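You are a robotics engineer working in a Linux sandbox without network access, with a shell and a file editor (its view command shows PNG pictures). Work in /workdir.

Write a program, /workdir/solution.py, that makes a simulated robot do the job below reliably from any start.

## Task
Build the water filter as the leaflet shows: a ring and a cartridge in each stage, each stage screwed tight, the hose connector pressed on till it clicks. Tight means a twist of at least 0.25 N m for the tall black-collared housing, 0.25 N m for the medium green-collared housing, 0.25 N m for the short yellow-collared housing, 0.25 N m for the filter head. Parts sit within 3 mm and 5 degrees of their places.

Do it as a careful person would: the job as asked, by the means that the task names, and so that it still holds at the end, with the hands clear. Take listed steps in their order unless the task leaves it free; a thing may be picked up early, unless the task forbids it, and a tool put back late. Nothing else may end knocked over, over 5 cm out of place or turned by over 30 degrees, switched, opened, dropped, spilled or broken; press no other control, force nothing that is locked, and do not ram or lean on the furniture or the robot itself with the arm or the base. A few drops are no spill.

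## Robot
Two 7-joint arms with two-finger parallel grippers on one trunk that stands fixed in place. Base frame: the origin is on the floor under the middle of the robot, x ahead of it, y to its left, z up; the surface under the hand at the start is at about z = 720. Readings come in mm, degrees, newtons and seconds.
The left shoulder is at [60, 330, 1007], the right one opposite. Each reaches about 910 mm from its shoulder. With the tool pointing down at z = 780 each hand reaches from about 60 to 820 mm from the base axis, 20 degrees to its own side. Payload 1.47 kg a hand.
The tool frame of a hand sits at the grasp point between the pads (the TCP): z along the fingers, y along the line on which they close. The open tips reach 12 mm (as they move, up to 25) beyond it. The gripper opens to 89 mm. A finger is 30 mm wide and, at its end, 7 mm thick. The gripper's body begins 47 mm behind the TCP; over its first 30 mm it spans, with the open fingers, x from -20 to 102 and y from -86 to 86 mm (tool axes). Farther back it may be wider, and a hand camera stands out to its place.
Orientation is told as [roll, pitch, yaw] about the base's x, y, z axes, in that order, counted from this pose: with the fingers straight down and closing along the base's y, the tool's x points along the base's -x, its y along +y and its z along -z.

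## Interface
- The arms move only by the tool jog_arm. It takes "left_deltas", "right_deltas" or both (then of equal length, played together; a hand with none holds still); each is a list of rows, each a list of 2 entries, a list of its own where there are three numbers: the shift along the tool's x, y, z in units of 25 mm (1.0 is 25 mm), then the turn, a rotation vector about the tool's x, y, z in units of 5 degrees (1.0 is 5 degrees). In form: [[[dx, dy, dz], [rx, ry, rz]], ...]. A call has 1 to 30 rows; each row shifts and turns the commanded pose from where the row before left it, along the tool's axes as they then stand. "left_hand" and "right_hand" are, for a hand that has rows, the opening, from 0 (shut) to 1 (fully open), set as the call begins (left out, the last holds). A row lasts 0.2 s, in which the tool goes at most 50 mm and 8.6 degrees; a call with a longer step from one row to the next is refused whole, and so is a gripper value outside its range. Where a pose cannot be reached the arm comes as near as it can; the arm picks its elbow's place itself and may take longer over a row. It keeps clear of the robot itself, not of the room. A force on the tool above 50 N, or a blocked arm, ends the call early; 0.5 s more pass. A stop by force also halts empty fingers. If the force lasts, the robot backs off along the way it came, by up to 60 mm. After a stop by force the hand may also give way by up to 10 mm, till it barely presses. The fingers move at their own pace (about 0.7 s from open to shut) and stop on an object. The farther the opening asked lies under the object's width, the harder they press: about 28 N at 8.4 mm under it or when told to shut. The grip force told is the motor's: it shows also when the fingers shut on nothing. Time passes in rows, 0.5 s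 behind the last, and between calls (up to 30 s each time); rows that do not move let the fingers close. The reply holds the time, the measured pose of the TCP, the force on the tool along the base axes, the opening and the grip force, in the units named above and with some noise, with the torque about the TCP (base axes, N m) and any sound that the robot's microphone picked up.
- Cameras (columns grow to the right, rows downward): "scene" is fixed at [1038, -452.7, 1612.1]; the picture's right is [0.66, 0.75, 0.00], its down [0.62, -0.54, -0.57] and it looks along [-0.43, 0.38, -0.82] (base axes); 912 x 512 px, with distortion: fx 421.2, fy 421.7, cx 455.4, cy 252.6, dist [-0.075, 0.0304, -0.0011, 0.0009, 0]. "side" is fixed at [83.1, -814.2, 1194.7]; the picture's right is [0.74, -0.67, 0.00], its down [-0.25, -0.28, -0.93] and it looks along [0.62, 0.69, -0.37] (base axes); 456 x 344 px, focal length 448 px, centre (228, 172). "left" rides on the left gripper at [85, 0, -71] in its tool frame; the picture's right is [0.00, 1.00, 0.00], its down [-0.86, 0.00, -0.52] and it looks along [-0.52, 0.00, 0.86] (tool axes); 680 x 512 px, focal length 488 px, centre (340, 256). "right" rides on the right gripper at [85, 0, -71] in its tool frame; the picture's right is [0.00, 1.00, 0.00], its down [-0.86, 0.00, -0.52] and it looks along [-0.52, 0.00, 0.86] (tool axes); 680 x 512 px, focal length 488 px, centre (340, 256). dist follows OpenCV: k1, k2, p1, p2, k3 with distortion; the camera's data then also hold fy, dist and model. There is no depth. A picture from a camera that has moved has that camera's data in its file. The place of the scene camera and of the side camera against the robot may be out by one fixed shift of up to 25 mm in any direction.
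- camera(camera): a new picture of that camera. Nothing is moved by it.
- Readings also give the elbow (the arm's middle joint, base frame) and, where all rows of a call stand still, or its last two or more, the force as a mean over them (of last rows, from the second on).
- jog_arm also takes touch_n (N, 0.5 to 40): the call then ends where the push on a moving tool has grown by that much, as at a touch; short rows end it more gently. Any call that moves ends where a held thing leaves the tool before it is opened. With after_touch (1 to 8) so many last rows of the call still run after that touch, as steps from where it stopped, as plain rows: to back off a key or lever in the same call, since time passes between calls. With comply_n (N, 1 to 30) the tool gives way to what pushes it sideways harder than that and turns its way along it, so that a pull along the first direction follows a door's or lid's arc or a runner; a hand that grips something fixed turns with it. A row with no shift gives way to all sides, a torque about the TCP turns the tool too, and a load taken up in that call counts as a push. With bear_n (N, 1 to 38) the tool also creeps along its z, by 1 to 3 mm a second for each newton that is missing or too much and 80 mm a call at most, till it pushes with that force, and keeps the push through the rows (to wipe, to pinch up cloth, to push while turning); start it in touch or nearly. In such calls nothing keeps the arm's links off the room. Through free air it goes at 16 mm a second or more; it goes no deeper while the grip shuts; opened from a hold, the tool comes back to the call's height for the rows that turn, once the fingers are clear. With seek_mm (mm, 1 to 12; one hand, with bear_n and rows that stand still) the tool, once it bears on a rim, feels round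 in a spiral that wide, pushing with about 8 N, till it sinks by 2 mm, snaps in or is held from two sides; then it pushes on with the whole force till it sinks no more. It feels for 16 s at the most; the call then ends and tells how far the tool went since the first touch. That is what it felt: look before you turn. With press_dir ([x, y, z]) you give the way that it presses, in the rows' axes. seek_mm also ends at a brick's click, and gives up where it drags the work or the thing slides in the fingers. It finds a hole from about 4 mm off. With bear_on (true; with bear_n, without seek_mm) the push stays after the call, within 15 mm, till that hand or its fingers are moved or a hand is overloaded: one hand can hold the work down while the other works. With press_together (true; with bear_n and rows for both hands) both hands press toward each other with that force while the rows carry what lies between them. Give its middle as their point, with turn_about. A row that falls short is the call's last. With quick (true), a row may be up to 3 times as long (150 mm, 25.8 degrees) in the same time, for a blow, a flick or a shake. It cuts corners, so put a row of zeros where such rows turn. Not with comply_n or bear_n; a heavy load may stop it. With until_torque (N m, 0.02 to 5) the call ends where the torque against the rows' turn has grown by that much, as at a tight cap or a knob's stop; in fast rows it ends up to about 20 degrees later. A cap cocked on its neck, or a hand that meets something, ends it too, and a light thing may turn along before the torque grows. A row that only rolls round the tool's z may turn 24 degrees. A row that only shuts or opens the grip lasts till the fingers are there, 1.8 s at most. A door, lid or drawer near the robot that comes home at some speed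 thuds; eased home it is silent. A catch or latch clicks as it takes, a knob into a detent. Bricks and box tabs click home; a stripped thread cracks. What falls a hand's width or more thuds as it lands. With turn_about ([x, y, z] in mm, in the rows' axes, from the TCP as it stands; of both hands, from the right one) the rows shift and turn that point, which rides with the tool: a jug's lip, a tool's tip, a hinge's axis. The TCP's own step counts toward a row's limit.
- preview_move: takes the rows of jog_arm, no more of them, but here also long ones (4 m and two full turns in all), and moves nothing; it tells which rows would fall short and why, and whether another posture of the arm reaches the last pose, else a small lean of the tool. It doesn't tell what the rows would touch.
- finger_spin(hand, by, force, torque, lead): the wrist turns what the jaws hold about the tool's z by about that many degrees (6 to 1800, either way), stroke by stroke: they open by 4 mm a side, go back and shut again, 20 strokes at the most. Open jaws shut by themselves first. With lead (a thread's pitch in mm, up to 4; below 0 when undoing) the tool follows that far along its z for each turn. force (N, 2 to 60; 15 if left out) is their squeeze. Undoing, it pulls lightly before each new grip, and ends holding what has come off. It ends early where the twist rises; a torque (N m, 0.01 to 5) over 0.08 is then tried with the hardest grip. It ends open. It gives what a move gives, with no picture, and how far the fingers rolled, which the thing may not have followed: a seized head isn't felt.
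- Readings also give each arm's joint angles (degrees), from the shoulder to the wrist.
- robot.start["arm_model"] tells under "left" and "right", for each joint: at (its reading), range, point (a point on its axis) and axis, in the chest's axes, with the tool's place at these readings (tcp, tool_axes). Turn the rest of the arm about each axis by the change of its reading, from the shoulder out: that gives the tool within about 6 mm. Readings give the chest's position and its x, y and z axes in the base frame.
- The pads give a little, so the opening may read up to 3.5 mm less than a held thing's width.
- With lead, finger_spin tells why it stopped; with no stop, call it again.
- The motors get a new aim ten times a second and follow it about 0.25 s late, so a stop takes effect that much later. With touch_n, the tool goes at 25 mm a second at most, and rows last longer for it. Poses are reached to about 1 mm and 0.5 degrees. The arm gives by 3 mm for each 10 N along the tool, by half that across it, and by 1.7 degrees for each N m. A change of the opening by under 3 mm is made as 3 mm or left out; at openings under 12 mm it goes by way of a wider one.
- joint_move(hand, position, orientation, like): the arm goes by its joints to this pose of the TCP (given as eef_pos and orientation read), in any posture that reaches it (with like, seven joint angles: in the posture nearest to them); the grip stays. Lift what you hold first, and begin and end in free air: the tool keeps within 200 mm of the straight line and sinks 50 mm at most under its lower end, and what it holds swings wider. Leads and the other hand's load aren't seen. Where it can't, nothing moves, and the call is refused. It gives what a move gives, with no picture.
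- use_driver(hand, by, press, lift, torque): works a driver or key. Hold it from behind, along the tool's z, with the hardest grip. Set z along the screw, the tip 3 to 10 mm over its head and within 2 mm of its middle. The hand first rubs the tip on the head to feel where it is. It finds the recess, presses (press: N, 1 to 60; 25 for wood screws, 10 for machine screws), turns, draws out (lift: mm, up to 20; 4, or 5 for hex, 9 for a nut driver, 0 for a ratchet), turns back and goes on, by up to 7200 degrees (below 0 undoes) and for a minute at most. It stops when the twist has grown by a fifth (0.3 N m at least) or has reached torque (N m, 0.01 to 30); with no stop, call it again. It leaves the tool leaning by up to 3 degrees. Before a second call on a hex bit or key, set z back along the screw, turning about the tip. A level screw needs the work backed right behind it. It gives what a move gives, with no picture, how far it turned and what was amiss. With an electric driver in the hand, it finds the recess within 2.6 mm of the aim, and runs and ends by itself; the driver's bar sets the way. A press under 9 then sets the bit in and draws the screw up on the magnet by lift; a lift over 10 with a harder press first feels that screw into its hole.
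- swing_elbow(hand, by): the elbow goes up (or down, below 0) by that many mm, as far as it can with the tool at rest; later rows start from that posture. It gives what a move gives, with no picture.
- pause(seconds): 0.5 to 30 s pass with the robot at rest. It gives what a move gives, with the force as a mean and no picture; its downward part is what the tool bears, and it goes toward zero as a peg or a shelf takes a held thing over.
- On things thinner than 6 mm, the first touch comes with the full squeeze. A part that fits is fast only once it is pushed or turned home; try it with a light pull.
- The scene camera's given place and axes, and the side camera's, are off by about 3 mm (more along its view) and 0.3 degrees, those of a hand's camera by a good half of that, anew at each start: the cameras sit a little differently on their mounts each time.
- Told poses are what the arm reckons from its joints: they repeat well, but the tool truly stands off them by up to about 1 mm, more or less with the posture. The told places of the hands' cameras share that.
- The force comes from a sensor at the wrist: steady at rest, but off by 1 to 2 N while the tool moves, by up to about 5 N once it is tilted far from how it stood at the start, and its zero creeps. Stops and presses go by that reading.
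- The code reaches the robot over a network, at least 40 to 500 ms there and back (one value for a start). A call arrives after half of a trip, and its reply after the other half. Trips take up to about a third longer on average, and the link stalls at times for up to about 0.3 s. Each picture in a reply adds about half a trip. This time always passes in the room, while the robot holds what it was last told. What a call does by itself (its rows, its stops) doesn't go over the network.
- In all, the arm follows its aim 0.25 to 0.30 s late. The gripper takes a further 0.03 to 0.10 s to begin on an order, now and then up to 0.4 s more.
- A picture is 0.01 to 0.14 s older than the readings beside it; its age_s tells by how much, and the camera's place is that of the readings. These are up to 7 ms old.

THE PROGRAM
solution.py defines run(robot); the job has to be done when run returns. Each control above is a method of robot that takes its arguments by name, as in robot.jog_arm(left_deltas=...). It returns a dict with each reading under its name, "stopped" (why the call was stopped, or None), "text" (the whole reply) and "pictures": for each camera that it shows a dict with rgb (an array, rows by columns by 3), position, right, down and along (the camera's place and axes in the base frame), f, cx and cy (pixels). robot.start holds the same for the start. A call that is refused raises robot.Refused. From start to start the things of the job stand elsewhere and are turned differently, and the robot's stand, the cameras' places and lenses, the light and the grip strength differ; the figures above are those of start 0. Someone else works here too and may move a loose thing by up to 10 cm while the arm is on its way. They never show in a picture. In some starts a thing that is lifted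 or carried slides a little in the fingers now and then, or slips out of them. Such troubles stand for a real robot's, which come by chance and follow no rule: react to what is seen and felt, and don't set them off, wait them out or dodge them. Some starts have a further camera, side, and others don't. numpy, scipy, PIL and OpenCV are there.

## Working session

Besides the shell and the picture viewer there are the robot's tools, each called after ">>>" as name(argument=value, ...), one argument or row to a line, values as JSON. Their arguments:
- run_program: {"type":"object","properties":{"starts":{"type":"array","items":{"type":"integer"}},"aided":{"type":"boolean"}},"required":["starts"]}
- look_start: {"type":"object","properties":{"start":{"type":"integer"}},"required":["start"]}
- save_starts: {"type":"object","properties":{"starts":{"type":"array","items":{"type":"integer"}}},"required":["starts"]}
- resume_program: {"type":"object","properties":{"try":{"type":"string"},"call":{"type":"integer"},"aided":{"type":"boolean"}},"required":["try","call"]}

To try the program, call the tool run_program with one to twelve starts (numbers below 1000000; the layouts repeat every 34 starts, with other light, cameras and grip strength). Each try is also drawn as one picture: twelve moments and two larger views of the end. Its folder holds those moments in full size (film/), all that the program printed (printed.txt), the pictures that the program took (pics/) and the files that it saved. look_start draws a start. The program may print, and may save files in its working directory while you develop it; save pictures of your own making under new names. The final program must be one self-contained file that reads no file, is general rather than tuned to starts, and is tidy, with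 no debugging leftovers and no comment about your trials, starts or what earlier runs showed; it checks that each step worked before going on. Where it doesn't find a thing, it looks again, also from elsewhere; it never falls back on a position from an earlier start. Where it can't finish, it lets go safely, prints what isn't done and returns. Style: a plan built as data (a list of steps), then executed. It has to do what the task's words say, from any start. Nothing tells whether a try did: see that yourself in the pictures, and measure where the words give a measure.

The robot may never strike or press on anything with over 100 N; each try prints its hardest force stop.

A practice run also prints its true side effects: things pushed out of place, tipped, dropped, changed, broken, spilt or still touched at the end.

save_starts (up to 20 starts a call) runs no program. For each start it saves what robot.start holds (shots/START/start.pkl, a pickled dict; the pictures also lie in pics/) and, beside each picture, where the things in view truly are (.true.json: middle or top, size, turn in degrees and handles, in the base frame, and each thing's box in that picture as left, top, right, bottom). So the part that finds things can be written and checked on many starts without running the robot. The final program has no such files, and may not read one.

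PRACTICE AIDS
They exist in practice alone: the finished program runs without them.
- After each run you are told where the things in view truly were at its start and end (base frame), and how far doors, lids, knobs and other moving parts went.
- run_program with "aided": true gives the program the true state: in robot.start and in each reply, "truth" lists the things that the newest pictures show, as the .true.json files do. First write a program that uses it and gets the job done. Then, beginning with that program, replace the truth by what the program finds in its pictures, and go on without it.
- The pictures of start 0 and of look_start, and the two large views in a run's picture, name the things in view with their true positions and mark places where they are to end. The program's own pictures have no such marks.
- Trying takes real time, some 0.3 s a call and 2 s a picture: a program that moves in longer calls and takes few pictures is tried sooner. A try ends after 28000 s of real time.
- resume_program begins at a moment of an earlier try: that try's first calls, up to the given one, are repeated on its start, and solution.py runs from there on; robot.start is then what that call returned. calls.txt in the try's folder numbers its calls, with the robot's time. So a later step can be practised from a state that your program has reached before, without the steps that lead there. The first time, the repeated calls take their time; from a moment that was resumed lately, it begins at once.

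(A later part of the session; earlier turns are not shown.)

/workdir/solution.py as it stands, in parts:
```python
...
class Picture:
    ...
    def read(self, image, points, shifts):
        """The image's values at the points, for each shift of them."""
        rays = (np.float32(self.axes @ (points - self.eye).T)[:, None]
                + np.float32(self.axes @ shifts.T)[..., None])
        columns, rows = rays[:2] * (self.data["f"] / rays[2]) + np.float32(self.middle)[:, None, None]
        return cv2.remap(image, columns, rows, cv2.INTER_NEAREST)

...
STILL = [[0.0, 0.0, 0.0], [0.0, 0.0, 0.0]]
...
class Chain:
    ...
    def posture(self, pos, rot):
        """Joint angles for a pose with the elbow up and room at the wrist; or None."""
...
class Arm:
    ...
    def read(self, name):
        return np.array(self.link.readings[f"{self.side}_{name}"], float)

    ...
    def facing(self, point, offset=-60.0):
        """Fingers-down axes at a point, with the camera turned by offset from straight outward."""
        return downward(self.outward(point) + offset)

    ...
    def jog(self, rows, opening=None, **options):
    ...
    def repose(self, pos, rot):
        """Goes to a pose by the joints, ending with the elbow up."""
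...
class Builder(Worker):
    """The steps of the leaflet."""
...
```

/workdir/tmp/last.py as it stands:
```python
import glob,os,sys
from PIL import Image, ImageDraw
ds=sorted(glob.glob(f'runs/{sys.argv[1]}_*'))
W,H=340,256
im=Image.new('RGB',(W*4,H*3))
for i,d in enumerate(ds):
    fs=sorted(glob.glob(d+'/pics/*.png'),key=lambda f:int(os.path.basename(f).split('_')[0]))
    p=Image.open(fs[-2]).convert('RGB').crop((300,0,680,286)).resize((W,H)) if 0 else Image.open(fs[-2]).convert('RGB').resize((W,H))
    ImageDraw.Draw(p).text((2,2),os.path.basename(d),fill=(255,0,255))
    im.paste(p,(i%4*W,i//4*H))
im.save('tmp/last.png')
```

>>> run_program(
  starts=[137,138,139,140,141,142,143,144,145,146,147,148],
)

```text
start 137: the program ran to its end; ended at 1655 s after 878 calls; force stops 1, the hardest at 50 N; side effects: none; picture: runs/035_start137/film.png
truly, at the start (base frame, mm): filter foot middle [626.0, 174.0, 752.0], turned -177.0 degrees; sealing ring middle [557.0, -58.0, 739.0], turned -94.0 degrees; carbon cartridge middle [698.0, 7.0, 753.0], turned -94.0 degrees; sealing ring middle [551.0, -136.0, 739.0], turned -94.0 degrees; zeolite cartridge middle [628.0, 12.0, 749.0], turned -94.0 degrees; sealing ring middle [635.0, -64.0, 739.0], turned -94.0 degrees; felt cartridge middle [558.0, 17.0, 745.0], turned -94.0 degrees; sealing ring middle [629.0, -142.0, 739.0], turned -94.0 degrees; mesh cartridge middle [701.0, -69.0, 739.0], turned -94.0 degrees; tall black-collared housing middle [679.0, 436.0, 757.0], turned -89.0 degrees; medium green-collared housing middle [681.0, 344.0, 753.0], turned -89.0 degrees; short yellow-collared housing middle [605.0, 440.0, 749.0], turned 73.0 degrees; filter head middle [592.0, 351.0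, 747.0], turned -169.0 degrees; hose connector middle [697.0, -172.0, 743.0], turned -79.0 degrees; blue t-shirt middle [463.0, -356.0, 765.0], its own corners (two of the hem, then the upper outer ends) [[563.0, -400.0, 722.0], [530.0, -381.0, 721.0], [560.0, -316.0, 750.0], [560.0, -331.0, 724.0]], the middle of its top edge [405.0, -334.0, 798.0], 12% lying open; green housing tray middle [628.0, 389.0, 728.0], turned -89.0 degrees
truly, at the end (base frame, mm): filter foot middle [385.0, 77.0, 752.0], turned -166.0 degrees; sealing ring middle [385.0, 78.0, 774.0], turned -83.0 degrees; carbon cartridge middle [385.0, 77.0, 801.0], turned -32.0 degrees; sealing ring middle [384.0, 76.0, 831.0], turned -85.0 degrees; zeolite cartridge middle [384.0, 77.0, 854.0], turned -115.0 degrees; sealing ring middle [385.0, 77.0, 881.0], turned -92.0 degrees; felt cartridge middle [385.0, 77.0, 900.0], turned -105.0 degrees; sealing ring middle [385.0, 76.0, 922.0], turned -69.0 degrees; mesh cartridge middle [384.0, 77.0, 935.0], turned -75.0 degrees; tall black-collared housing middle [385.0, 77.0, 809.0], turned -151.0 degrees; medium green-collared housing middle [385.0, 77.0, 862.0], turned -106.0 degrees; short yellow-collared housing middle [385.0, 77.0, 908.0], turned 49.0 degrees; filter head middle [385.0, 77.0, 947.0], turned 125.0 degrees; hose connector middle [385.0, 77.0, 976.0], turned 15.0 degrees; blue t-shirt middle [463.0, -356.0, 765.0], its own corners (two of the hem, then the upper outer ends) [[563.0, -400.0, 722.0], [530.0, -381.0, 721.0], [560.0, -316.0, 750.0], [560.0, -331.0, 724.0]], the middle of its top edge [405.0, -334.0, 798.0], 12% lying open; green housing tray middle [628.0, 389.0, 728.0], turned -89.0 degrees
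The tall housing is tight at 0.76 N m.
The medium housing is tight at 0.68 N m.
The short housing is tight at 0.54 N m.
put head: the head caught on the rim
The head is tight at 0.49 N m.
press connector: the right arm was stopped: stopped in row 4 (right hand): the held thing left the tool; the commanded pose is now the measured one
The connector is home, with a click.
The filter is built.

start 138: the program ran to its end; ended at 1464 s after 837 calls; force stops 1, the hardest at 50 N; side effects: none; picture: runs/035_start138/film.png
truly, at the start (base frame, mm): filter foot middle [657.0, 18.0, 752.0], turned -96.0 degrees; sealing ring middle [557.0, -206.0, 739.0], turned -87.0 degrees; carbon cartridge middle [690.0, -125.0, 753.0], turned -87.0 degrees; sealing ring middle [561.0, -284.0, 739.0], turned -87.0 degrees; zeolite cartridge middle [644.0, -139.0, 749.0], turned -1.0 degrees; sealing ring middle [635.0, -202.0, 739.0], turned -87.0 degrees; felt cartridge middle [574.0, -117.0, 745.0], turned 31.0 degrees; sealing ring middle [639.0, -280.0, 739.0], turned -87.0 degrees; mesh cartridge middle [708.0, -328.0, 735.0], turned 26.0 degrees; tall black-collared housing middle [682.0, 276.0, 757.0], turned -90.0 degrees; medium green-collared housing middle [694.0, 198.0, 753.0], turned -12.0 degrees; short yellow-collared housing middle [578.0, 276.0, 749.0], turned -90.0 degrees; filter head middle [550.0, 163.0, 747.0], turned -120.0 degrees; hose connector middle [719.0, -196.0, 743.0], turned 82.0 degrees; cartridge board middle [624.0, -208.0, 728.0], turned -87.0 degrees; blue t-shirt middle [463.0, -506.0, 765.0], its own corners (two of the hem, then the upper outer ends) [[563.0, -550.0, 722.0], [530.0, -531.0, 721.0], [560.0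, -466.0, 750.0], [560.0, -481.0, 724.0]], the middle of its top edge [405.0, -484.0, 798.0], 12% lying open
truly, at the end (base frame, mm): filter foot middle [393.0, 24.0, 752.0], turned -102.0 degrees; sealing ring middle [393.0, 23.0, 774.0], turned 85.0 degrees; carbon cartridge middle [392.0, 24.0, 801.0], turned -81.0 degrees; sealing ring middle [393.0, 24.0, 831.0], turned -58.0 degrees; zeolite cartridge middle [393.0, 24.0, 854.0], turned 22.0 degrees; sealing ring middle [393.0, 24.0, 881.0], turned -70.0 degrees; felt cartridge middle [393.0, 25.0, 900.0], turned 38.0 degrees; sealing ring middle [393.0, 24.0, 922.0], turned -14.0 degrees; mesh cartridge middle [393.0, 25.0, 935.0], turned 88.0 degrees; tall black-collared housing middle [393.0, 24.0, 809.0], turned -150.0 degrees; medium green-collared housing middle [393.0, 24.0, 862.0], turned -65.0 degrees; short yellow-collared housing middle [393.0, 24.0, 908.0], turned -159.0 degrees; filter head middle [393.0, 24.0, 947.0], turned -172.0 degrees; hose connector middle [393.0, 24.0, 976.0], turned 54.0 degrees; blue t-shirt middle [463.0, -506.0, 765.0], its own corners (two of the hem, then the upper outer ends) [[563.0, -550.0, 722.0], [530.0, -531.0, 721.0], [560.0, -466.0, 750.0], [560.0, -481.0, 724.0]], the middle of its top edge [405.0, -484.0, 798.0], 12% lying open; green housing tray middle [630.0, 230.0, 728.0], turned -90.0 degrees
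look_for foot: joint_move was refused: it found no way there; nothing moved
The tall housing is tight at 0.84 N m.
The medium housing is tight at 0.61 N m.
The short housing is tight at 0.56 N m.
lay ring: the right arm was stopped: stopped in row 7 (right hand): the held thing left the tool; the commanded pose is now the measured one
The head is tight at 0.66 N m.
press connector: the right arm was stopped: stopped in row 6 (right hand): the held thing left the tool; the commanded pose is now the measured one
The connector is home, with a click.
The filter is built.

start 139: the program ran to its end; ended at 1383 s after 777 calls; force stops 0; side effects: none; picture: runs/035_start139/film.png
truly, at the start (base frame, mm): filter foot middle [640.0, 119.0, 752.0], turned -99.0 degrees; sealing ring middle [554.0, -91.0, 739.0], turned -92.0 degrees; carbon cartridge middle [693.0, -21.0, 753.0], turned -92.0 degrees; sealing ring middle [551.0, -169.0, 739.0], turned -92.0 degrees; zeolite cartridge middle [623.0, -19.0, 749.0], turned -92.0 degrees; sealing ring middle [632.0, -94.0, 739.0], turned -92.0 degrees; felt cartridge middle [553.0, -16.0, 745.0], turned -92.0 degrees; sealing ring middle [629.0, -172.0, 739.0], turned -92.0 degrees; mesh cartridge middle [713.0, -124.0, 739.0], turned -60.0 degrees; tall black-collared housing middle [671.0, 376.0, 757.0], turned -88.0 degrees; medium green-collared housing middle [660.0, 263.0, 753.0], turned 165.0 degrees; short yellow-collared housing middle [556.0, 354.0, 749.0], turned -15.0 degrees; filter head middle [570.0, 280.0, 747.0], turned -88.0 degrees; hose connector middle [777.0, -253.0, 734.0], turned 156.0 degrees; green housing tray middle [620.0, 328.0, 728.0], turned -88.0 degrees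; cartridge board middle [620.0, -99.0, 728.0], turned -92.0 degrees
truly, at the end (base frame, mm): filter foot middle [394.0, 75.0, 752.0], turned -102.0 degrees; sealing ring middle [395.0, 75.0, 774.0], turned 71.0 degrees; carbon cartridge middle [394.0, 75.0, 801.0], turned -73.0 degrees; sealing ring middle [394.0, 75.0, 831.0], turned -63.0 degrees; zeolite cartridge middle [395.0, 75.0, 854.0], turned -86.0 degrees; sealing ring middle [395.0, 76.0, 881.0], turned -86.0 degrees; felt cartridge middle [394.0, 75.0, 900.0], turned -91.0 degrees; sealing ring middle [394.0, 76.0, 922.0], turned -68.0 degrees; mesh cartridge middle [394.0, 75.0, 935.0], turned -39.0 degrees; tall black-collared housing middle [394.0, 75.0, 809.0], turned -149.0 degrees; medium green-collared housing middle [394.0, 75.0, 862.0], turned 110.0 degrees; short yellow-collared housing middle [394.0, 75.0, 908.0], turned -84.0 degrees; filter head middle [394.0, 75.0, 947.0], turned -142.0 degrees; hose connector middle [394.0, 76.0, 976.0], turned -136.0 degrees; blue t-shirt middle [463.0, -406.0, 765.0], its own corners (two of the hem, then the upper outer ends) [[563.0, -450.0, 722.0], [530.0, -431.0, 721.0], [560.0, -366.0, 750.0], [560.0, -381.0, 724.0]], the middle of its top edge [405.0, -384.0, 798.0], 12% lying open; green housing tray middle [620.0, 328.0, 728.0], turned -88.0 degrees
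The tall housing is tight at 0.73 N m.
The medium housing is tight at 0.52 N m.
The short housing is tight at 0.53 N m.
The head is tight at 0.62 N m.
The connector is home, with a click.
The filter is built.

start 140: the program ran to its end; ended at 1783 s after 858 calls; force stops 1, the hardest at 50 N; side effects: none; picture: runs/035_start140/film.png
truly, at the start (base frame, mm): filter foot middle [702.0, 85.0, 752.0], turned -86.0 degrees; sealing ring middle [614.0, -150.0, 739.0], turned -90.0 degrees; carbon cartridge middle [750.0, -75.0, 753.0], turned -90.0 degrees; sealing ring middle [614.0, -228.0, 739.0], turned -90.0 degrees; zeolite cartridge middle [670.0, -70.0, 749.0], turned 141.0 degrees; sealing ring middle [692.0, -150.0, 739.0], turned -90.0 degrees; felt cartridge middle [610.0, -75.0, 745.0], turned -90.0 degrees; sealing ring middle [692.0, -228.0, 739.0], turned -90.0 degrees; mesh cartridge middle [771.0, -166.0, 739.0], turned -18.0 degrees; tall black-collared housing middle [687.0, 330.0, 751.0], turned 98.0 degrees; medium green-collared housing middle [737.0, 224.0, 753.0], turned -156.0 degrees; short yellow-collared housing middle [601.0, 321.0, 749.0], turned 37.0 degrees; filter head middle [628.0, 234.0, 747.0], turned -90.0 degrees; hose connector middle [779.0, -359.0, 734.0], turned 103.0 degrees; blue t-shirt middle [514.0, -456.0, 765.0], its own corners (two of the hem, then the upper outer ends) [[613.0, -500.0, 722.0], [580.0, -481.0, 721.0], [610.0, -416.0, 750.0], [611.0, -431.0, 724.0]], the middle of its top edge [455.0, -434.0, 798.0], 12% lying open; green housing tray middle [680.0, 280.0, 728.0], turned -90.0 degrees
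truly, at the end (base frame, mm): filter foot middle [443.0, 75.0, 752.0], turned -78.0 degrees; sealing ring middle [444.0, 74.0, 774.0], turned 82.0 degrees; carbon cartridge middle [443.0, 75.0, 801.0], turned -14.0 degrees; sealing ring middle [443.0, 75.0, 831.0], turned -65.0 degrees; zeolite cartridge middle [443.0, 75.0, 854.0], turned 152.0 degrees; sealing ring middle [443.0, 76.0, 881.0], turned -70.0 degrees; felt cartridge middle [444.0, 76.0, 900.0], turned -80.0 degrees; sealing ring middle [443.0, 74.0, 922.0], turned -66.0 degrees; mesh cartridge middle [443.0, 75.0, 935.0], turned 3.0 degrees; tall black-collared housing middle [443.0, 75.0, 809.0], turned -101.0 degrees; medium green-collared housing middle [443.0, 75.0, 862.0], turned 152.0 degrees; short yellow-collared housing middle [443.0, 75.0, 908.0], turned -26.0 degrees; filter head middle [443.0, 75.0, 947.0], turned -136.0 degrees; hose connector middle [443.0, 75.0, 976.0], turned -35.0 degrees; blue t-shirt middle [514.0, -456.0, 765.0], its own corners (two of the hem, then the upper outer ends) [[613.0, -500.0, 722.0], [580.0, -481.0, 721.0], [610.0, -416.0, 750.0], [611.0, -431.0, 724.0]], the middle of its top edge [455.0, -434.0, 798.0], 12% lying open; green housing tray middle [680.0, 280.0, 728.0], turned -90.0 degrees
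The tall housing is tight at 0.57 N m.
The medium housing is tight at 0.49 N m.
The short housing is tight at 0.56 N m.
The head is tight at 0.56 N m.
The connector is home, with a click.
The filter is built.

start 141: the program ran to its end; ended at 1403 s after 787 calls; force stops 0; side effects: none; picture: runs/035_start141/film.png
truly, at the start (base frame, mm): filter foot middle [656.0, 169.0, 752.0], turned -79.0 degrees; sealing ring middle [564.0, -50.0, 739.0], turned -90.0 degrees; carbon cartridge middle [700.0, 25.0, 753.0], turned -90.0 degrees; sealing ring middle [564.0, -128.0, 739.0], turned -90.0 degrees; zeolite cartridge middle [630.0, 25.0, 749.0], turned -90.0 degrees; sealing ring middle [642.0, -50.0, 739.0], turned -90.0 degrees; felt cartridge middle [560.0, 25.0, 745.0], turned -90.0 degrees; sealing ring middle [642.0, -128.0, 739.0], turned -90.0 degrees; mesh cartridge middle [732.0, -180.0, 735.0], turned 149.0 degrees; tall black-collared housing middle [692.0, 439.0, 751.0], turned 6.0 degrees; medium green-collared housing middle [685.0, 330.0, 753.0], turned 99.0 degrees; short yellow-collared housing middle [571.0, 431.0, 749.0], turned -91.0 degrees; filter head middle [586.0, 320.0, 747.0], turned -57.0 degrees; hose connector middle [732.0, -121.0, 743.0], turned 116.0 degrees; blue t-shirt middle [464.0, -356.0, 765.0], its own corners (two of the hem, then the upper outer ends) [[563.0, -400.0, 722.0], [530.0, -381.0, 721.0], [560.0, -316.0, 750.0], [561.0, -331.0, 724.0]], the middle of its top edge [405.0, -334.0, 798.0], 12% lying open; green housing tray middle [622.0, 384.0, 728.0], turned -91.0 degrees
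truly, at the end (base frame, mm): filter foot middle [389.0, 76.0, 752.0], turned -81.0 degrees; sealing ring middle [389.0, 75.0, 774.0], turned -95.0 degrees; carbon cartridge middle [389.0, 76.0, 801.0], turned -112.0 degrees; sealing ring middle [390.0, 75.0, 831.0], turned -85.0 degrees; zeolite cartridge middle [389.0, 75.0, 854.0], turned -113.0 degrees; sealing ring middle [389.0, 76.0, 881.0], turned -91.0 degrees; felt cartridge middle [389.0, 76.0, 900.0], turned -114.0 degrees; sealing ring middle [389.0, 75.0, 922.0], turned -69.0 degrees; mesh cartridge middle [390.0, 75.0, 935.0], turned -128.0 degrees; tall black-collared housing middle [389.0, 76.0, 809.0], turned 43.0 degrees; medium green-collared housing middle [389.0, 76.0, 862.0], turned 84.0 degrees; short yellow-collared housing middle [389.0, 76.0, 908.0], turned -105.0 degrees; filter head middle [389.0, 76.0, 947.0], turned -117.0 degrees; hose connector middle [389.0, 76.0, 976.0], turned -33.0 degrees; blue t-shirt middle [464.0, -356.0, 765.0], its own corners (two of the hem, then the upper outer ends) [[563.0, -400.0, 722.0], [530.0, -381.0, 721.0], [560.0, -316.0, 750.0], [561.0, -331.0, 724.0]], the middle of its top edge [405.0, -334.0, 798.0], 12% lying open; green housing tray middle [622.0, 384.0, 728.0], turned -91.0 degrees
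The tall housing is tight at 0.52 N m.
The medium housing is tight at 0.62 N m.
The short housing is tight at 0.54 N m.
The head is tight at 0.50 N m.
The connector is home, with a click.
The filter is built.

start 142: the program ran to its end; ended at 1475 s after 749 calls; force stops 0; side effects: none; picture: runs/035_start142/film.png
truly, at the start (base frame, mm): filter foot middle [653.0, -44.0, 752.0], turned -92.0 degrees; sealing ring middle [564.0, -250.0, 739.0], turned -90.0 degrees; carbon cartridge middle [691.0, -168.0, 753.0], turned 158.0 degrees; sealing ring middle [564.0, -328.0, 739.0], turned -90.0 degrees; zeolite cartridge middle [630.0, -175.0, 749.0], turned -90.0 degrees; sealing ring middle [642.0, -250.0, 739.0], turned -90.0 degrees; felt cartridge middle [560.0, -175.0, 745.0], turned -90.0 degrees; sealing ring middle [642.0, -328.0, 739.0], turned -90.0 degrees; mesh cartridge middle [703.0, -278.0, 739.0], turned 8.0 degrees; tall black-collared housing middle [667.0, 222.0, 757.0], turned -86.0 degrees; medium green-collared housing middle [674.0, 130.0, 753.0], turned -86.0 degrees; short yellow-collared housing middle [595.0, 184.0, 749.0], turned 9.0 degrees; filter head middle [547.0, 99.0, 747.0], turned -56.0 degrees; hose connector middle [708.0, -328.0, 752.0], turned -90.0 degrees; cartridge board middle [630.0, -255.0, 728.0], turned -90.0 degrees; blue t-shirt middle [463.0, -556.0, 765.0], its own corners (two of the hem, then the upper outer ends) [[563.0, -600.0, 722.0], [530.0, -581.0, 721.0], [560.0, -516.0, 750.0], [560.0, -531.0, 724.0]], the middle of its top edge [405.0, -534.0, 798.0], 12% lying open
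truly, at the end (base frame, mm): filter foot middle [389.0, -27.0, 752.0], turned -104.0 degrees; sealing ring middle [389.0, -26.0, 774.0], turned -66.0 degrees; carbon cartridge middle [389.0, -27.0, 801.0], turned 177.0 degrees; sealing ring middle [390.0, -27.0, 831.0], turned -58.0 degrees; zeolite cartridge middle [389.0, -27.0, 854.0], turned -70.0 degrees; sealing ring middle [389.0, -27.0, 881.0], turned -74.0 degrees; felt cartridge middle [388.0, -27.0, 900.0], turned -72.0 degrees; sealing ring middle [390.0, -27.0, 922.0], turned -69.0 degrees; mesh cartridge middle [388.0, -27.0, 935.0], turned 27.0 degrees; tall black-collared housing middle [389.0, -27.0, 809.0], turned -152.0 degrees; medium green-collared housing middle [389.0, -27.0, 862.0], turned -141.0 degrees; short yellow-collared housing middle [389.0, -27.0, 908.0], turned -49.0 degrees; filter head middle [389.0, -27.0, 947.0], turned -94.0 degrees; hose connector middle [389.0, -27.0, 976.0], turned -38.0 degrees; blue t-shirt middle [463.0, -556.0, 765.0], its own corners (two of the hem, then the upper outer ends) [[563.0, -600.0, 722.0], [530.0, -581.0, 721.0], [560.0, -516.0, 750.0], [560.0, -531.0, 724.0]], the middle of its top edge [405.0, -534.0, 798.0], 12% lying open; cartridge board middle [633.0, -253.0, 728.0], turned -89.0 degrees
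The tall housing is tight at 0.77 N m.
The medium housing is tight at 0.56 N m.
The short housing is tight at 0.57 N m.
The head is tight at 0.47 N m.
The connector is home, with a click.
The filter is built.

start 143: the program ran to its end; ended at 1554 s after 876 calls; force stops 0; side effects: none; picture: runs/035_start143/film.png
truly, at the start (base frame, mm): filter foot middle [691.0, 107.0, 752.0], turned -98.0 degrees; sealing ring middle [614.0, -100.0, 739.0], turned -90.0 degrees; carbon cartridge middle [750.0, -25.0, 753.0], turned -90.0 degrees; sealing ring middle [614.0, -178.0, 739.0], turned -90.0 degrees; zeolite cartridge middle [676.0, -7.0, 749.0], turned 73.0 degrees; sealing ring middle [692.0, -100.0, 739.0], turned -90.0 degrees; felt cartridge middle [610.0, -25.0, 745.0], turned -90.0 degrees; sealing ring middle [692.0, -178.0, 739.0], turned -90.0 degrees; mesh cartridge middle [784.0, -151.0, 739.0], turned 81.0 degrees; tall black-collared housing middle [716.0, 370.0, 757.0], turned -89.0 degrees; medium green-collared housing middle [717.0, 278.0, 753.0], turned -89.0 degrees; short yellow-collared housing middle [612.0, 369.0, 749.0], turned -89.0 degrees; filter head middle [613.0, 277.0, 747.0], turned -89.0 degrees; hose connector middle [758.0, -206.0, 743.0], turned 105.0 degrees; cartridge board middle [680.0, -105.0, 728.0], turned -90.0 degrees; blue t-shirt middle [513.0, -406.0, 765.0], its own corners (two of the hem, then the upper outer ends) [[613.0, -450.0, 722.0], [580.0, -431.0, 721.0], [610.0, -366.0, 750.0], [610.0, -381.0, 724.0]], the middle of its top edge [455.0, -384.0, 798.0], 12% lying open
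truly, at the end (base frame, mm): filter foot middle [451.0, 76.0, 752.0], turned -102.0 degrees; sealing ring middle [452.0, 77.0, 774.0], turned -73.0 degrees; carbon cartridge middle [451.0, 76.0, 801.0], turned -7.0 degrees; sealing ring middle [451.0, 76.0, 831.0], turned -61.0 degrees; zeolite cartridge middle [451.0, 76.0, 854.0], turned 85.0 degrees; sealing ring middle [452.0, 77.0, 881.0], turned -33.0 degrees; felt cartridge middle [451.0, 76.0, 900.0], turned -90.0 degrees; sealing ring middle [451.0, 76.0, 922.0], turned -65.0 degrees; mesh cartridge middle [452.0, 76.0, 935.0], turned 80.0 degrees; tall black-collared housing middle [451.0, 76.0, 809.0], turned -146.0 degrees; medium green-collared housing middle [451.0, 76.0, 862.0], turned -148.0 degrees; short yellow-collared housing middle [451.0, 76.0, 908.0], turned -146.0 degrees; filter head middle [451.0, 76.0, 947.0], turned -136.0 degrees; hose connector middle [451.0, 76.0, 976.0], turned 11.0 degrees; blue t-shirt middle [513.0, -406.0, 765.0], its own corners (two of the hem, then the upper outer ends) [[613.0, -450.0, 722.0], [580.0, -431.0, 721.0], [610.0, -366.0, 750.0], [610.0, -381.0, 724.0]], the middle of its top edge [455.0, -384.0, 798.0], 12% lying open; green housing tray middle [664.0, 323.0, 728.0], turned -89.0 degrees
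put carbon cartridge: the right arm was stopped: stopped in row 7 (right hand): the held thing left the tool; the commanded pose is now the measured one
The tall housing is tight at 0.46 N m.
The medium housing is tight at 0.61 N m.
lay ring: the right arm was stopped: stopped in row 6 (right hand): the held thing left the tool; the commanded pose is now the measured one
lay ring: the right arm was stopped: stopped in row 13 (right hand): the held thing left the tool; the commanded pose is now the measured one
The short housing is tight at 0.55 N m.
The head is tight at 0.65 N m.
The connector is home, with a click.
The filter is built.

start 144: the program ran to its end; ended at 1553 s after 876 calls; force stops 0; side effects: none; picture: runs/035_start144/film.png
truly, at the start (base frame, mm): filter foot middle [661.0, 179.0, 752.0], turned 10.0 degrees; sealing ring middle [614.0, -50.0, 739.0], turned -90.0 degrees; carbon cartridge middle [750.0, 25.0, 753.0], turned -90.0 degrees; sealing ring middle [614.0, -128.0, 739.0], turned -90.0 degrees; zeolite cartridge middle [680.0, 25.0, 749.0], turned -90.0 degrees; sealing ring middle [692.0, -50.0, 739.0], turned -90.0 degrees; felt cartridge middle [628.0, 31.0, 745.0], turned -12.0 degrees; sealing ring middle [692.0, -128.0, 739.0], turned -90.0 degrees; mesh cartridge middle [758.0, -50.0, 739.0], turned -90.0 degrees; tall black-collared housing middle [719.0, 431.0, 757.0], turned -88.0 degrees; medium green-collared housing middle [723.0, 339.0, 753.0], turned -88.0 degrees; short yellow-collared housing middle [606.0, 448.0, 749.0], turned 56.0 degrees; filter head middle [626.0, 312.0, 747.0], turned 60.0 degrees; hose connector middle [797.0, -109.0, 739.0], turned -49.0 degrees; cartridge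 board middle [680.0, -55.0, 728.0], turned -90.0 degrees; green housing tray middle [669.0, 383.0, 728.0], turned -88.0 degrees
truly, at the end (base frame, mm): filter foot middle [441.0, 75.0, 752.0], turned 15.0 degrees; sealing ring middle [441.0, 76.0, 774.0], turned -89.0 degrees; carbon cartridge middle [440.0, 75.0, 801.0], turned -93.0 degrees; sealing ring middle [442.0, 76.0, 831.0], turned -87.0 degrees; zeolite cartridge middle [441.0, 76.0, 854.0], turned -97.0 degrees; sealing ring middle [441.0, 76.0, 881.0], turned -76.0 degrees; felt cartridge middle [441.0, 76.0, 900.0], turned -32.0 degrees; sealing ring middle [441.0, 76.0, 922.0], turned -77.0 degrees; mesh cartridge middle [441.0, 76.0, 935.0], turned -110.0 degrees; tall black-collared housing middle [441.0, 75.0, 809.0], turned -146.0 degrees; medium green-collared housing middle [441.0, 75.0, 862.0], turned -110.0 degrees; short yellow-collared housing middle [441.0, 75.0, 908.0], turned 33.0 degrees; filter head middle [441.0, 75.0, 947.0], turned 13.0 degrees; hose connector middle [441.0, 75.0, 976.0], turned -138.0 degrees; blue t-shirt middle [513.0, -356.0, 765.0], its own corners (two of the hem, then the upper outer ends) [[613.0, -400.0, 722.0], [580.0, -381.0, 721.0], [610.0, -316.0, 750.0], [610.0, -331.0, 724.0]], the middle of its top edge [455.0, -334.0, 798.0], 12% lying open; green housing tray middle [669.0, 383.0, 728.0], turned -88.0 degrees
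The tall housing is tight at 0.95 N m.
The medium housing is tight at 0.65 N m.
The short housing is tight at 0.61 N m.
The head is tight at 0.59 N m.
The connector is home, with a click.
The filter is built.

start 145: the program ran to its end; ended at 1470 s after 775 calls; force stops 0; side effects: none; picture: runs/035_start145/film.png
truly, at the start (base frame, mm): filter foot middle [694.0, -39.0, 752.0], turned -92.0 degrees; sealing ring middle [614.0, -250.0, 739.0], turned -90.0 degrees; carbon cartridge middle [750.0, -175.0, 753.0], turned -90.0 degrees; sealing ring middle [614.0, -328.0, 739.0], turned -90.0 degrees; zeolite cartridge middle [680.0, -175.0, 749.0], turned -90.0 degrees; sealing ring middle [692.0, -250.0, 739.0], turned -90.0 degrees; felt cartridge middle [610.0, -175.0, 745.0], turned -90.0 degrees; sealing ring middle [692.0, -328.0, 739.0], turned -90.0 degrees; mesh cartridge middle [758.0, -250.0, 739.0], turned -90.0 degrees; tall black-collared housing middle [710.0, 219.0, 757.0], turned -92.0 degrees; medium green-collared housing middle [706.0, 127.0, 753.0], turned -92.0 degrees; short yellow-collared housing middle [606.0, 223.0, 749.0], turned -92.0 degrees; filter head middle [606.0, 150.0, 747.0], turned -105.0 degrees; hose connector middle [833.0, -391.0, 734.0], turned 163.0 degrees; blue t-shirt middle [514.0, -556.0, 765.0], its own corners (two of the hem, then the upper outer ends) [[613.0, -600.0, 722.0], [580.0, -581.0, 721.0], [610.0, -516.0, 750.0], [611.0, -531.0, 724.0]], the middle of its top edge [455.0, -534.0, 798.0], 12% lying open; green housing tray middle [656.0, 175.0, 728.0], turned -92.0 degrees
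truly, at the end (base frame, mm): filter foot middle [450.0, -27.0, 752.0], turned -104.0 degrees; sealing ring middle [450.0, -28.0, 774.0], turned -69.0 degrees; carbon cartridge middle [450.0, -27.0, 801.0], turned -74.0 degrees; sealing ring middle [450.0, -27.0, 831.0], turned -72.0 degrees; zeolite cartridge middle [450.0, -27.0, 854.0], turned -80.0 degrees; sealing ring middle [450.0, -27.0, 881.0], turned -78.0 degrees; felt cartridge middle [450.0, -27.0, 900.0], turned -76.0 degrees; sealing ring middle [450.0, -27.0, 922.0], turned -75.0 degrees; mesh cartridge middle [450.0, -27.0, 935.0], turned -109.0 degrees; tall black-collared housing middle [450.0, -27.0, 809.0], turned -149.0 degrees; medium green-collared housing middle [450.0, -27.0, 862.0], turned -141.0 degrees; short yellow-collared housing middle [450.0, -27.0, 908.0], turned -154.0 degrees; filter head middle [450.0, -27.0, 947.0], turned -150.0 degrees; hose connector middle [450.0, -28.0, 976.0], turned 170.0 degrees; blue t-shirt middle [514.0, -556.0, 765.0], its own corners (two of the hem, then the upper outer ends) [[613.0, -600.0, 722.0], [580.0, -581.0, 721.0], [610.0, -516.0, 750.0], [611.0, -531.0, 724.0]], the middle of its top edge [455.0, -534.0, 798.0], 12% lying open
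The tall housing is tight at 0.75 N m.
The medium housing is tight at 0.54 N m.
The short housing is tight at 0.55 N m.
The head is tight at 0.55 N m.
press connector: the right arm was stopped: stopped in row 15 (right hand): the held thing left the tool; the commanded pose is now the measured one
The connector is home, with a click.
The filter is built.

start 146: the program ran to its end; ended at 1441 s after 833 calls; force stops 0; side effects: none; picture: runs/035_start146/film.png
truly, at the start (base frame, mm): filter foot middle [719.0, 15.0, 752.0], turned -95.0 degrees; sealing ring middle [614.0, -200.0, 739.0], turned -90.0 degrees; carbon cartridge middle [750.0, -125.0, 753.0], turned -90.0 degrees; sealing ring middle [614.0, -278.0, 739.0], turned -90.0 degrees; zeolite cartridge middle [695.0, -123.0, 749.0], turned -99.0 degrees; sealing ring middle [692.0, -200.0, 739.0], turned -90.0 degrees; felt cartridge middle [633.0, -118.0, 745.0], turned 68.0 degrees; sealing ring middle [692.0, -278.0, 739.0], turned -90.0 degrees; mesh cartridge middle [774.0, -229.0, 739.0], turned -11.0 degrees; tall black-collared housing middle [717.0, 272.0, 757.0], turned -92.0 degrees; medium green-collared housing middle [696.0, 158.0, 753.0], turned 134.0 degrees; short yellow-collared housing middle [613.0, 275.0, 749.0], turned -92.0 degrees; filter head middle [611.0, 183.0, 747.0], turned -92.0 degrees; hose connector middle [777.0, -292.0, 743.0], turned 43.0 degrees; green housing tray middle [664.0, 227.0, 728.0], turned -92.0 degrees; cartridge board middle [680.0, -205.0, 728.0], turned -90.0 degrees
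truly, at the end (base frame, mm): filter foot middle [453.0, 18.0, 752.0], turned -104.0 degrees; sealing ring middle [453.0, 19.0, 774.0], turned 79.0 degrees; carbon cartridge middle [453.0, 18.0, 801.0], turned -87.0 degrees; sealing ring middle [453.0, 18.0, 831.0], turned -74.0 degrees; zeolite cartridge middle [453.0, 18.0, 854.0], turned -79.0 degrees; sealing ring middle [453.0, 18.0, 881.0], turned -74.0 degrees; felt cartridge middle [453.0, 18.0, 900.0], turned 75.0 degrees; sealing ring middle [454.0, 18.0, 922.0], turned -71.0 degrees; mesh cartridge middle [453.0, 18.0, 935.0], turned 7.0 degrees; tall black-collared housing middle [453.0, 18.0, 809.0], turned -146.0 degrees; medium green-collared housing middle [453.0, 18.0, 862.0], turned 92.0 degrees; short yellow-collared housing middle [453.0, 18.0, 908.0], turned -149.0 degrees; filter head middle [453.0, 18.0, 947.0], turned -133.0 degrees; hose connector middle [453.0, 18.0, 976.0], turned -16.0 degrees; blue t-shirt middle [513.0, -506.0, 765.0], its own corners (two of the hem, then the upper outer ends) [[613.0, -550.0, 722.0], [580.0, -531.0, 721.0], [610.0, -466.0, 750.0], [610.0, -481.0, 724.0]], the middle of its top edge [455.0, -484.0, 798.0], 12% lying open
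put carbon cartridge: the right arm was stopped: stopped in row 5 (right hand): the held thing left the tool; the commanded pose is now the measured one
The tall housing is tight at 1.04 N m.
The medium housing is tight at 0.61 N m.
The short housing is tight at 0.46 N m.
The head is tight at 0.56 N m.
The connector is home, with a click.
The filter is built.

start 147: the program ran to its end; ended at 1583 s after 824 calls; force stops 0; side effects: none; picture: runs/035_start147/film.png
truly, at the start (base frame, mm): filter foot middle [692.0, 18.0, 752.0], turned 160.0 degrees; sealing ring middle [611.0, -220.0, 739.0], turned -90.0 degrees; carbon cartridge middle [747.0, -144.0, 753.0], turned -90.0 degrees; sealing ring middle [612.0, -298.0, 739.0], turned -90.0 degrees; zeolite cartridge middle [668.0, -149.0, 749.0], turned -32.0 degrees; sealing ring middle [689.0, -219.0, 739.0], turned -90.0 degrees; felt cartridge middle [607.0, -145.0, 745.0], turned -90.0 degrees; sealing ring middle [690.0, -297.0, 739.0], turned -90.0 degrees; mesh cartridge middle [755.0, -219.0, 739.0], turned -90.0 degrees; tall black-collared housing middle [713.0, 283.0, 752.0], turned -53.0 degrees; medium green-collared housing middle [727.0, 195.0, 753.0], turned -6.0 degrees; short yellow-collared housing middle [611.0, 262.0, 749.0], turned 18.0 degrees; filter head middle [628.0, 184.0, 747.0], turned -90.0 degrees; hose connector middle [779.0, -292.0, 743.0], turned -155.0 degrees; blue t-shirt middle [513.0, -506.0, 765.0], its own corners (two of the hem, then the upper outer ends) [[613.0, -550.0, 722.0], [580.0, -531.0, 721.0], [610.0, -466.0, 750.0], [610.0, -481.0, 724.0]], the middle of its top edge [455.0, -484.0, 798.0], 12% lying open; green housing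 tray middle [680.0, 230.0, 728.0], turned -90.0 degrees
truly, at the end (base frame, mm): filter foot middle [450.0, 14.0, 752.0], turned 147.0 degrees; sealing ring middle [451.0, 15.0, 774.0], turned 70.0 degrees; carbon cartridge middle [450.0, 14.0, 801.0], turned -69.0 degrees; sealing ring middle [450.0, 14.0, 831.0], turned -70.0 degrees; zeolite cartridge middle [450.0, 14.0, 854.0], turned -13.0 degrees; sealing ring middle [451.0, 15.0, 881.0], turned -59.0 degrees; felt cartridge middle [450.0, 14.0, 900.0], turned -80.0 degrees; sealing ring middle [450.0, 15.0, 922.0], turned -71.0 degrees; mesh cartridge middle [450.0, 14.0, 935.0], turned -92.0 degrees; tall black-collared housing middle [450.0, 14.0, 809.0], turned -138.0 degrees; medium green-collared housing middle [450.0, 14.0, 862.0], turned -60.0 degrees; short yellow-collared housing middle [450.0, 14.0, 908.0], turned -36.0 degrees; filter head middle [450.0, 14.0, 947.0], turned -130.0 degrees; hose connector middle [450.0, 14.0, 976.0], turned 5.0 degrees; blue t-shirt middle [513.0, -506.0, 765.0], its own corners (two of the hem, then the upper outer ends) [[613.0, -550.0, 722.0], [580.0, -531.0, 721.0], [610.0, -466.0, 750.0], [610.0, -481.0, 724.0]], the middle of its top edge [455.0, -484.0, 798.0], 12% lying open
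The tall housing is tight at 0.79 N m.
The medium housing is tight at 0.62 N m.
The short housing is tight at 0.47 N m.
The head is tight at 0.45 N m.
The connector is home, with a click.
The filter is built.

start 148: the program ran to its end; ended at 1458 s after 879 calls; force stops 1, the hardest at 50 N; side effects: none; picture: runs/035_start148/film.png
truly, at the start (base frame, mm): filter foot middle [641.0, 119.0, 752.0], turned 12.0 degrees; sealing ring middle [564.0, -96.0, 739.0], turned -88.0 degrees; carbon cartridge middle [697.0, -17.0, 753.0], turned -88.0 degrees; sealing ring middle [566.0, -174.0, 739.0], turned -88.0 degrees; zeolite cartridge middle [609.0, -27.0, 749.0], turned -29.0 degrees; sealing ring middle [642.0, -94.0, 739.0], turned -88.0 degrees; felt cartridge middle [553.0, -7.0, 745.0], turned 109.0 degrees; sealing ring middle [644.0, -172.0, 739.0], turned -88.0 degrees; mesh cartridge middle [748.0, -94.0, 736.0], turned 5.0 degrees; tall black-collared housing middle [683.0, 380.0, 757.0], turned -92.0 degrees; medium green-collared housing middle [678.0, 265.0, 753.0], turned 58.0 degrees; short yellow-collared housing middle [597.0, 394.0, 749.0], turned -45.0 degrees; filter head middle [576.0, 292.0, 747.0], turned -92.0 degrees; hose connector middle [715.0, -213.0, 743.0], turned -70.0 degrees; cartridge board middle [630.0, -99.0, 728.0], turned -88.0 degrees; blue t-shirt middle [464.0, -406.0, 765.0], its own corners (two of the hem, then the upper outer ends) [[563.0, -450.0, 722.0], [530.0, -431.0, 721.0], [560.0, -366.0, 750.0], [561.0, -381.0, 724.0]], the middle of its top edge [405.0, -384.0, 798.0], 12% lying open
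truly, at the end (base frame, mm): filter foot middle [390.0, 77.0, 752.0], turned 12.0 degrees; sealing ring middle [391.0, 77.0, 774.0], turned 81.0 degrees; carbon cartridge middle [390.0, 77.0, 801.0], turned -66.0 degrees; sealing ring middle [390.0, 77.0, 831.0], turned -63.0 degrees; zeolite cartridge middle [390.0, 77.0, 854.0], turned -24.0 degrees; sealing ring middle [391.0, 77.0, 881.0], turned -72.0 degrees; felt cartridge middle [391.0, 78.0, 900.0], turned 114.0 degrees; sealing ring middle [390.0, 78.0, 922.0], turned -71.0 degrees; mesh cartridge middle [391.0, 77.0, 935.0], turned -37.0 degrees; tall black-collared housing middle [390.0, 77.0, 809.0], turned -151.0 degrees; medium green-collared housing middle [390.0, 77.0, 862.0], turned -1.0 degrees; short yellow-collared housing middle [390.0, 77.0, 908.0], turned -116.0 degrees; filter head middle [390.0, 77.0, 947.0], turned -145.0 degrees; hose connector middle [390.0, 77.0, 976.0], turned -8.0 degrees; blue t-shirt middle [464.0, -406.0, 765.0], its own corners (two of the hem, then the upper outer ends) [[563.0, -450.0, 722.0], [530.0, -431.0, 721.0], [560.0, -366.0, 750.0], [561.0, -381.0, 724.0]], the middle of its top edge [405.0, -384.0, 798.0], 12% lying open; green housing tray middle [629.0, 336.0, 728.0], turned -92.0 degrees
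put carbon cartridge: the hand met something over the carbon cartridge
The tall housing is tight at 0.67 N m.
The medium housing is tight at 0.78 N m.
The short housing is tight at 0.61 N m.
lay ring: the right arm was stopped: stopped in row 6 (right hand): the held thing left the tool; the commanded pose is now the measured one
The head is tight at 0.44 N m.
The connector is home, with a click.
The filter is built.
```

```bash
cd /workdir
python3 tmp/last.py 035; head -12 runs/035_start138/calls.txt; cat runs/035_start138/pics/000_left.json; echo; cat runs/035_start138/pics/000_right.json; echo
for d in runs/033_* runs/035_*; do echo "$(basename $d) slips=$(grep -c 'left the tool\|slipped out' $d/printed.txt) met=$(grep -c 'met something' $d/printed.txt) rim=$(grep -c 'caught on the rim' $d/printed.txt) built=$(grep -c 'filter is built' $d/printed.txt)"; done; cat runs/033_*/printed.txt runs/035_*/printed.txt | grep -o "tight at [0-9.]*" | sort -k3 -n | sed -n '1p;$p'; grep -l "joint_move was refused" runs/*/printed.txt
```

```text
1 6.1 s joint_move
2 7.5 s jog_arm
3 9.6 s jog_arm
4 10.6 s joint_move
5 13.2 s joint_move
6 19.9 s jog_arm
7 23.1 s jog_arm
8 23.3 s camera
9 25.6 s jog_arm
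10 25.8 s camera
11 28.3 s jog_arm
12 28.4 s camera
{"position": [346.6, 166.9, 1102.4], "right": [0.0016, 1.0, 0.0002], "down": [0.8548, -0.0015, 0.5188], "along": [0.5188, -0.0006, -0.8548], "f": 488.5, "cx": 340.0, "cy": 256.0, "age_s": 0.04}
{"position": [440.4, -228.3, 1047.0], "right": [0.0004, 1.0, -0.0005], "down": [0.8548, -0.0001, 0.5191], "along": [0.5191, -0.0007, -0.8548], "f": 488.5, "cx": 340.0, "cy": 256.0, "age_s": 0.038}
033_start125 slips=1 met=0 rim=0 built=1
033_start126 slips=0 met=0 rim=0 built=1
033_start127 slips=0 met=0 rim=0 built=1
033_start128 slips=0 met=1 rim=0 built=1
033_start129 slips=1 met=0 rim=0 built=1
033_start130 slips=0 met=0 rim=1 built=1
033_start131 slips=2 met=0 rim=0 built=1
033_start132 slips=2 met=0 rim=0 built=1
033_start133 slips=0 met=0 rim=1 built=1
033_start134 slips=1 met=0 rim=0 built=1
033_start135 slips=1 met=0 rim=0 built=1
033_start136 slips=0 met=0 rim=0 built=1
035_start137 slips=1 met=0 rim=1 built=1
035_start138 slips=2 met=0 rim=0 built=1
035_start139 slips=0 met=0 rim=0 built=1
035_start140 slips=0 met=0 rim=0 built=1
035_start141 slips=0 met=0 rim=0 built=1
035_start142 slips=0 met=0 rim=0 built=1
035_start143 slips=3 met=0 rim=0 built=1
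035_start144 slips=0 met=0 rim=0 built=1
035_start145 slips=1 met=0 rim=0 built=1
035_start146 slips=1 met=0 rim=0 built=1
035_start147 slips=0 met=0 rim=0 built=1
035_start148 slips=1 met=1 rim=0 built=1
tight at 0.42
tight at 1.04
runs/035_start138/printed.txt
```

View /workdir/tmp/last.png

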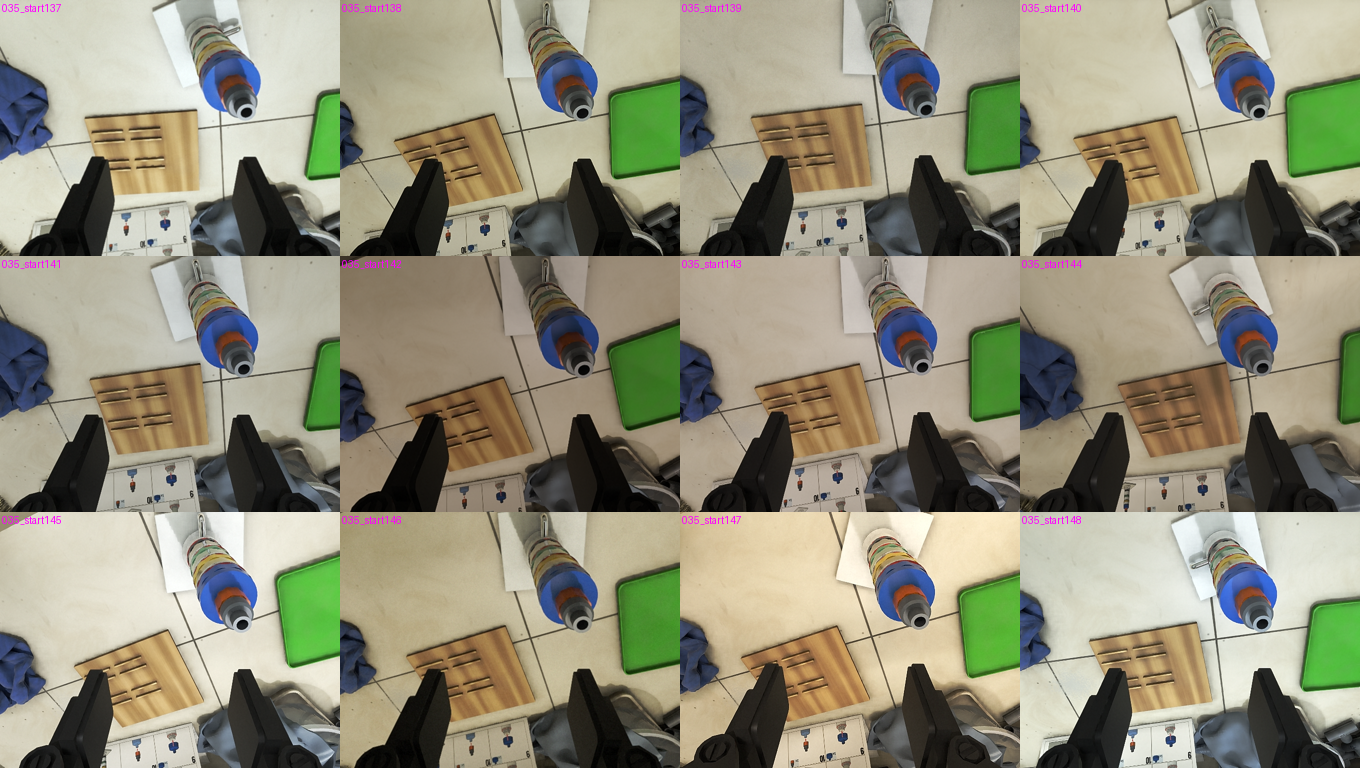

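```bash
cd /workdir
cp tmp/final_033.py solution.py; cat >> solution.py <<'E'


def run(robot):
    print(sorted(robot.start)[:40])
    b = Builder(robot)
    arm = b.arms[1]
    print('right', arm.pos, arm.read('joint angles'), arm.chain.posture(arm.rest, arm.facing(arm.rest)).round())
    for i in range(8):
        try:
            arm.repose(arm.rest, arm.facing(arm.rest))
            print(i, 'accepted', arm.read('joint angles'))
            return
        except Trouble as t:
            print(i, t)
        if i >= 3:
            b.arms[0].jog([STILL] * 3)
E
```

```text
(no output)
```

>>> resume_program(
  try="035_start138",
  call=1,
)

```text
start 138: the program ran to its end; ended at 9 s after 2 calls; force stops 0; side effects: none; picture: runs/036_start138/film.png
truly, at the start (base frame, mm): filter foot middle [657.0, 18.0, 752.0], turned -96.0 degrees; sealing ring middle [557.0, -206.0, 739.0], turned -87.0 degrees; carbon cartridge middle [690.0, -125.0, 753.0], turned -87.0 degrees; sealing ring middle [561.0, -284.0, 739.0], turned -87.0 degrees; zeolite cartridge middle [644.0, -139.0, 749.0], turned -1.0 degrees; sealing ring middle [635.0, -202.0, 739.0], turned -87.0 degrees; felt cartridge middle [574.0, -117.0, 745.0], turned 31.0 degrees; sealing ring middle [639.0, -280.0, 739.0], turned -87.0 degrees; mesh cartridge middle [708.0, -328.0, 735.0], turned 26.0 degrees; tall black-collared housing middle [682.0, 276.0, 757.0], turned -90.0 degrees; medium green-collared housing middle [694.0, 198.0, 753.0], turned -12.0 degrees; short yellow-collared housing middle [578.0, 276.0, 749.0], turned -90.0 degrees; filter head middle [550.0, 163.0, 747.0], turned -120.0 degrees; hose connector middle [719.0, -196.0, 743.0], turned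 82.0 degrees; cartridge board middle [624.0, -208.0, 728.0], turned -87.0 degrees; blue t-shirt middle [463.0, -506.0, 765.0], its own corners (two of the hem, then the upper outer ends) [[563.0, -550.0, 722.0], [530.0, -531.0, 721.0], [560.0, -466.0, 750.0], [560.0, -481.0, 724.0]], the middle of its top edge [405.0, -484.0, 798.0], 12% lying open
truly, at the end (base frame, mm): filter foot middle [657.0, 18.0, 752.0], turned -96.0 degrees; sealing ring middle [557.0, -206.0, 739.0], turned -87.0 degrees; carbon cartridge middle [690.0, -125.0, 753.0], turned -87.0 degrees; sealing ring middle [561.0, -284.0, 739.0], turned -87.0 degrees; zeolite cartridge middle [644.0, -139.0, 749.0], turned -1.0 degrees; sealing ring middle [635.0, -202.0, 739.0], turned -87.0 degrees; felt cartridge middle [574.0, -117.0, 745.0], turned 31.0 degrees; sealing ring middle [639.0, -280.0, 739.0], turned -87.0 degrees; mesh cartridge middle [708.0, -328.0, 735.0], turned 26.0 degrees; tall black-collared housing middle [682.0, 276.0, 757.0], turned -90.0 degrees; medium green-collared housing middle [694.0, 198.0, 753.0], turned -12.0 degrees; short yellow-collared housing middle [578.0, 276.0, 749.0], turned -90.0 degrees; filter head middle [550.0, 163.0, 747.0], turned -120.0 degrees; hose connector middle [719.0, -196.0, 743.0], turned 82.0 degrees; blue t-shirt middle [463.0, -506.0, 765.0], its own corners (two of the hem, then the upper outer ends) [[563.0, -550.0, 722.0], [530.0, -531.0, 721.0], [560.0, -466.0, 750.0], [560.0, -481.0, 724.0]], the middle of its top edge [405.0, -484.0, 798.0], 12% lying open; green housing tray middle [630.0, 230.0, 728.0], turned -90.0 degrees
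['arm_model', 'chest axes', 'chest position', 'left_contact_force', 'left_eef_pos', 'left_elbow', 'left_finger_force', 'left_ft_torque', 'left_joint angles', 'left_orientation', 'left_width', 'pictures', 'right_contact_force', 'right_eef_pos', 'right_elbow', 'right_finger_force', 'right_ft_torque', 'right_joint angles', 'right_orientation', 'right_width', 'stopped', 'text', 'time_s']
right [ 525.8 -227.9  975.1] [ -70.1   19.8   90.4  113.5  -21.4   68.1 -151.2] [ -13.  -32.   -0.  137.   -0.   74. -120.]
0 joint_move was refused: it found no way there; nothing moved
1 accepted [ -10.9  -31.6   -1.4  137.1   -0.9   74.5 -119.1]
```

```bash
cd /workdir; cp tmp/final_033.py solution.py; md5sum solution.py
```

```text
69859cd81967d9538234170af53862fd  solution.py
```

```bash
cd /workdir; md5sum solution.py runs/035_start148/solution.py; python3 -m py_compile solution.py && echo compiles; grep -n "open(\|pickle\|truth\|DBG\|imread" solution.py; tail -12 solution.py
```

```text
69859cd81967d9538234170af53862fd  solution.py
69859cd81967d9538234170af53862fd  runs/035_start148/solution.py
compiles


def run(robot):
    builder = Builder(robot)
    left = list(PLAN)
    while left and attempt(builder, *left[0]):
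        left.pop(0)
    builder.withdraw()
    if left:
        print("Not done:", ", ".join(f"{action.__name__} {shape.name}" for action, shape in left))
    else:
        print("The filter is built.")
```

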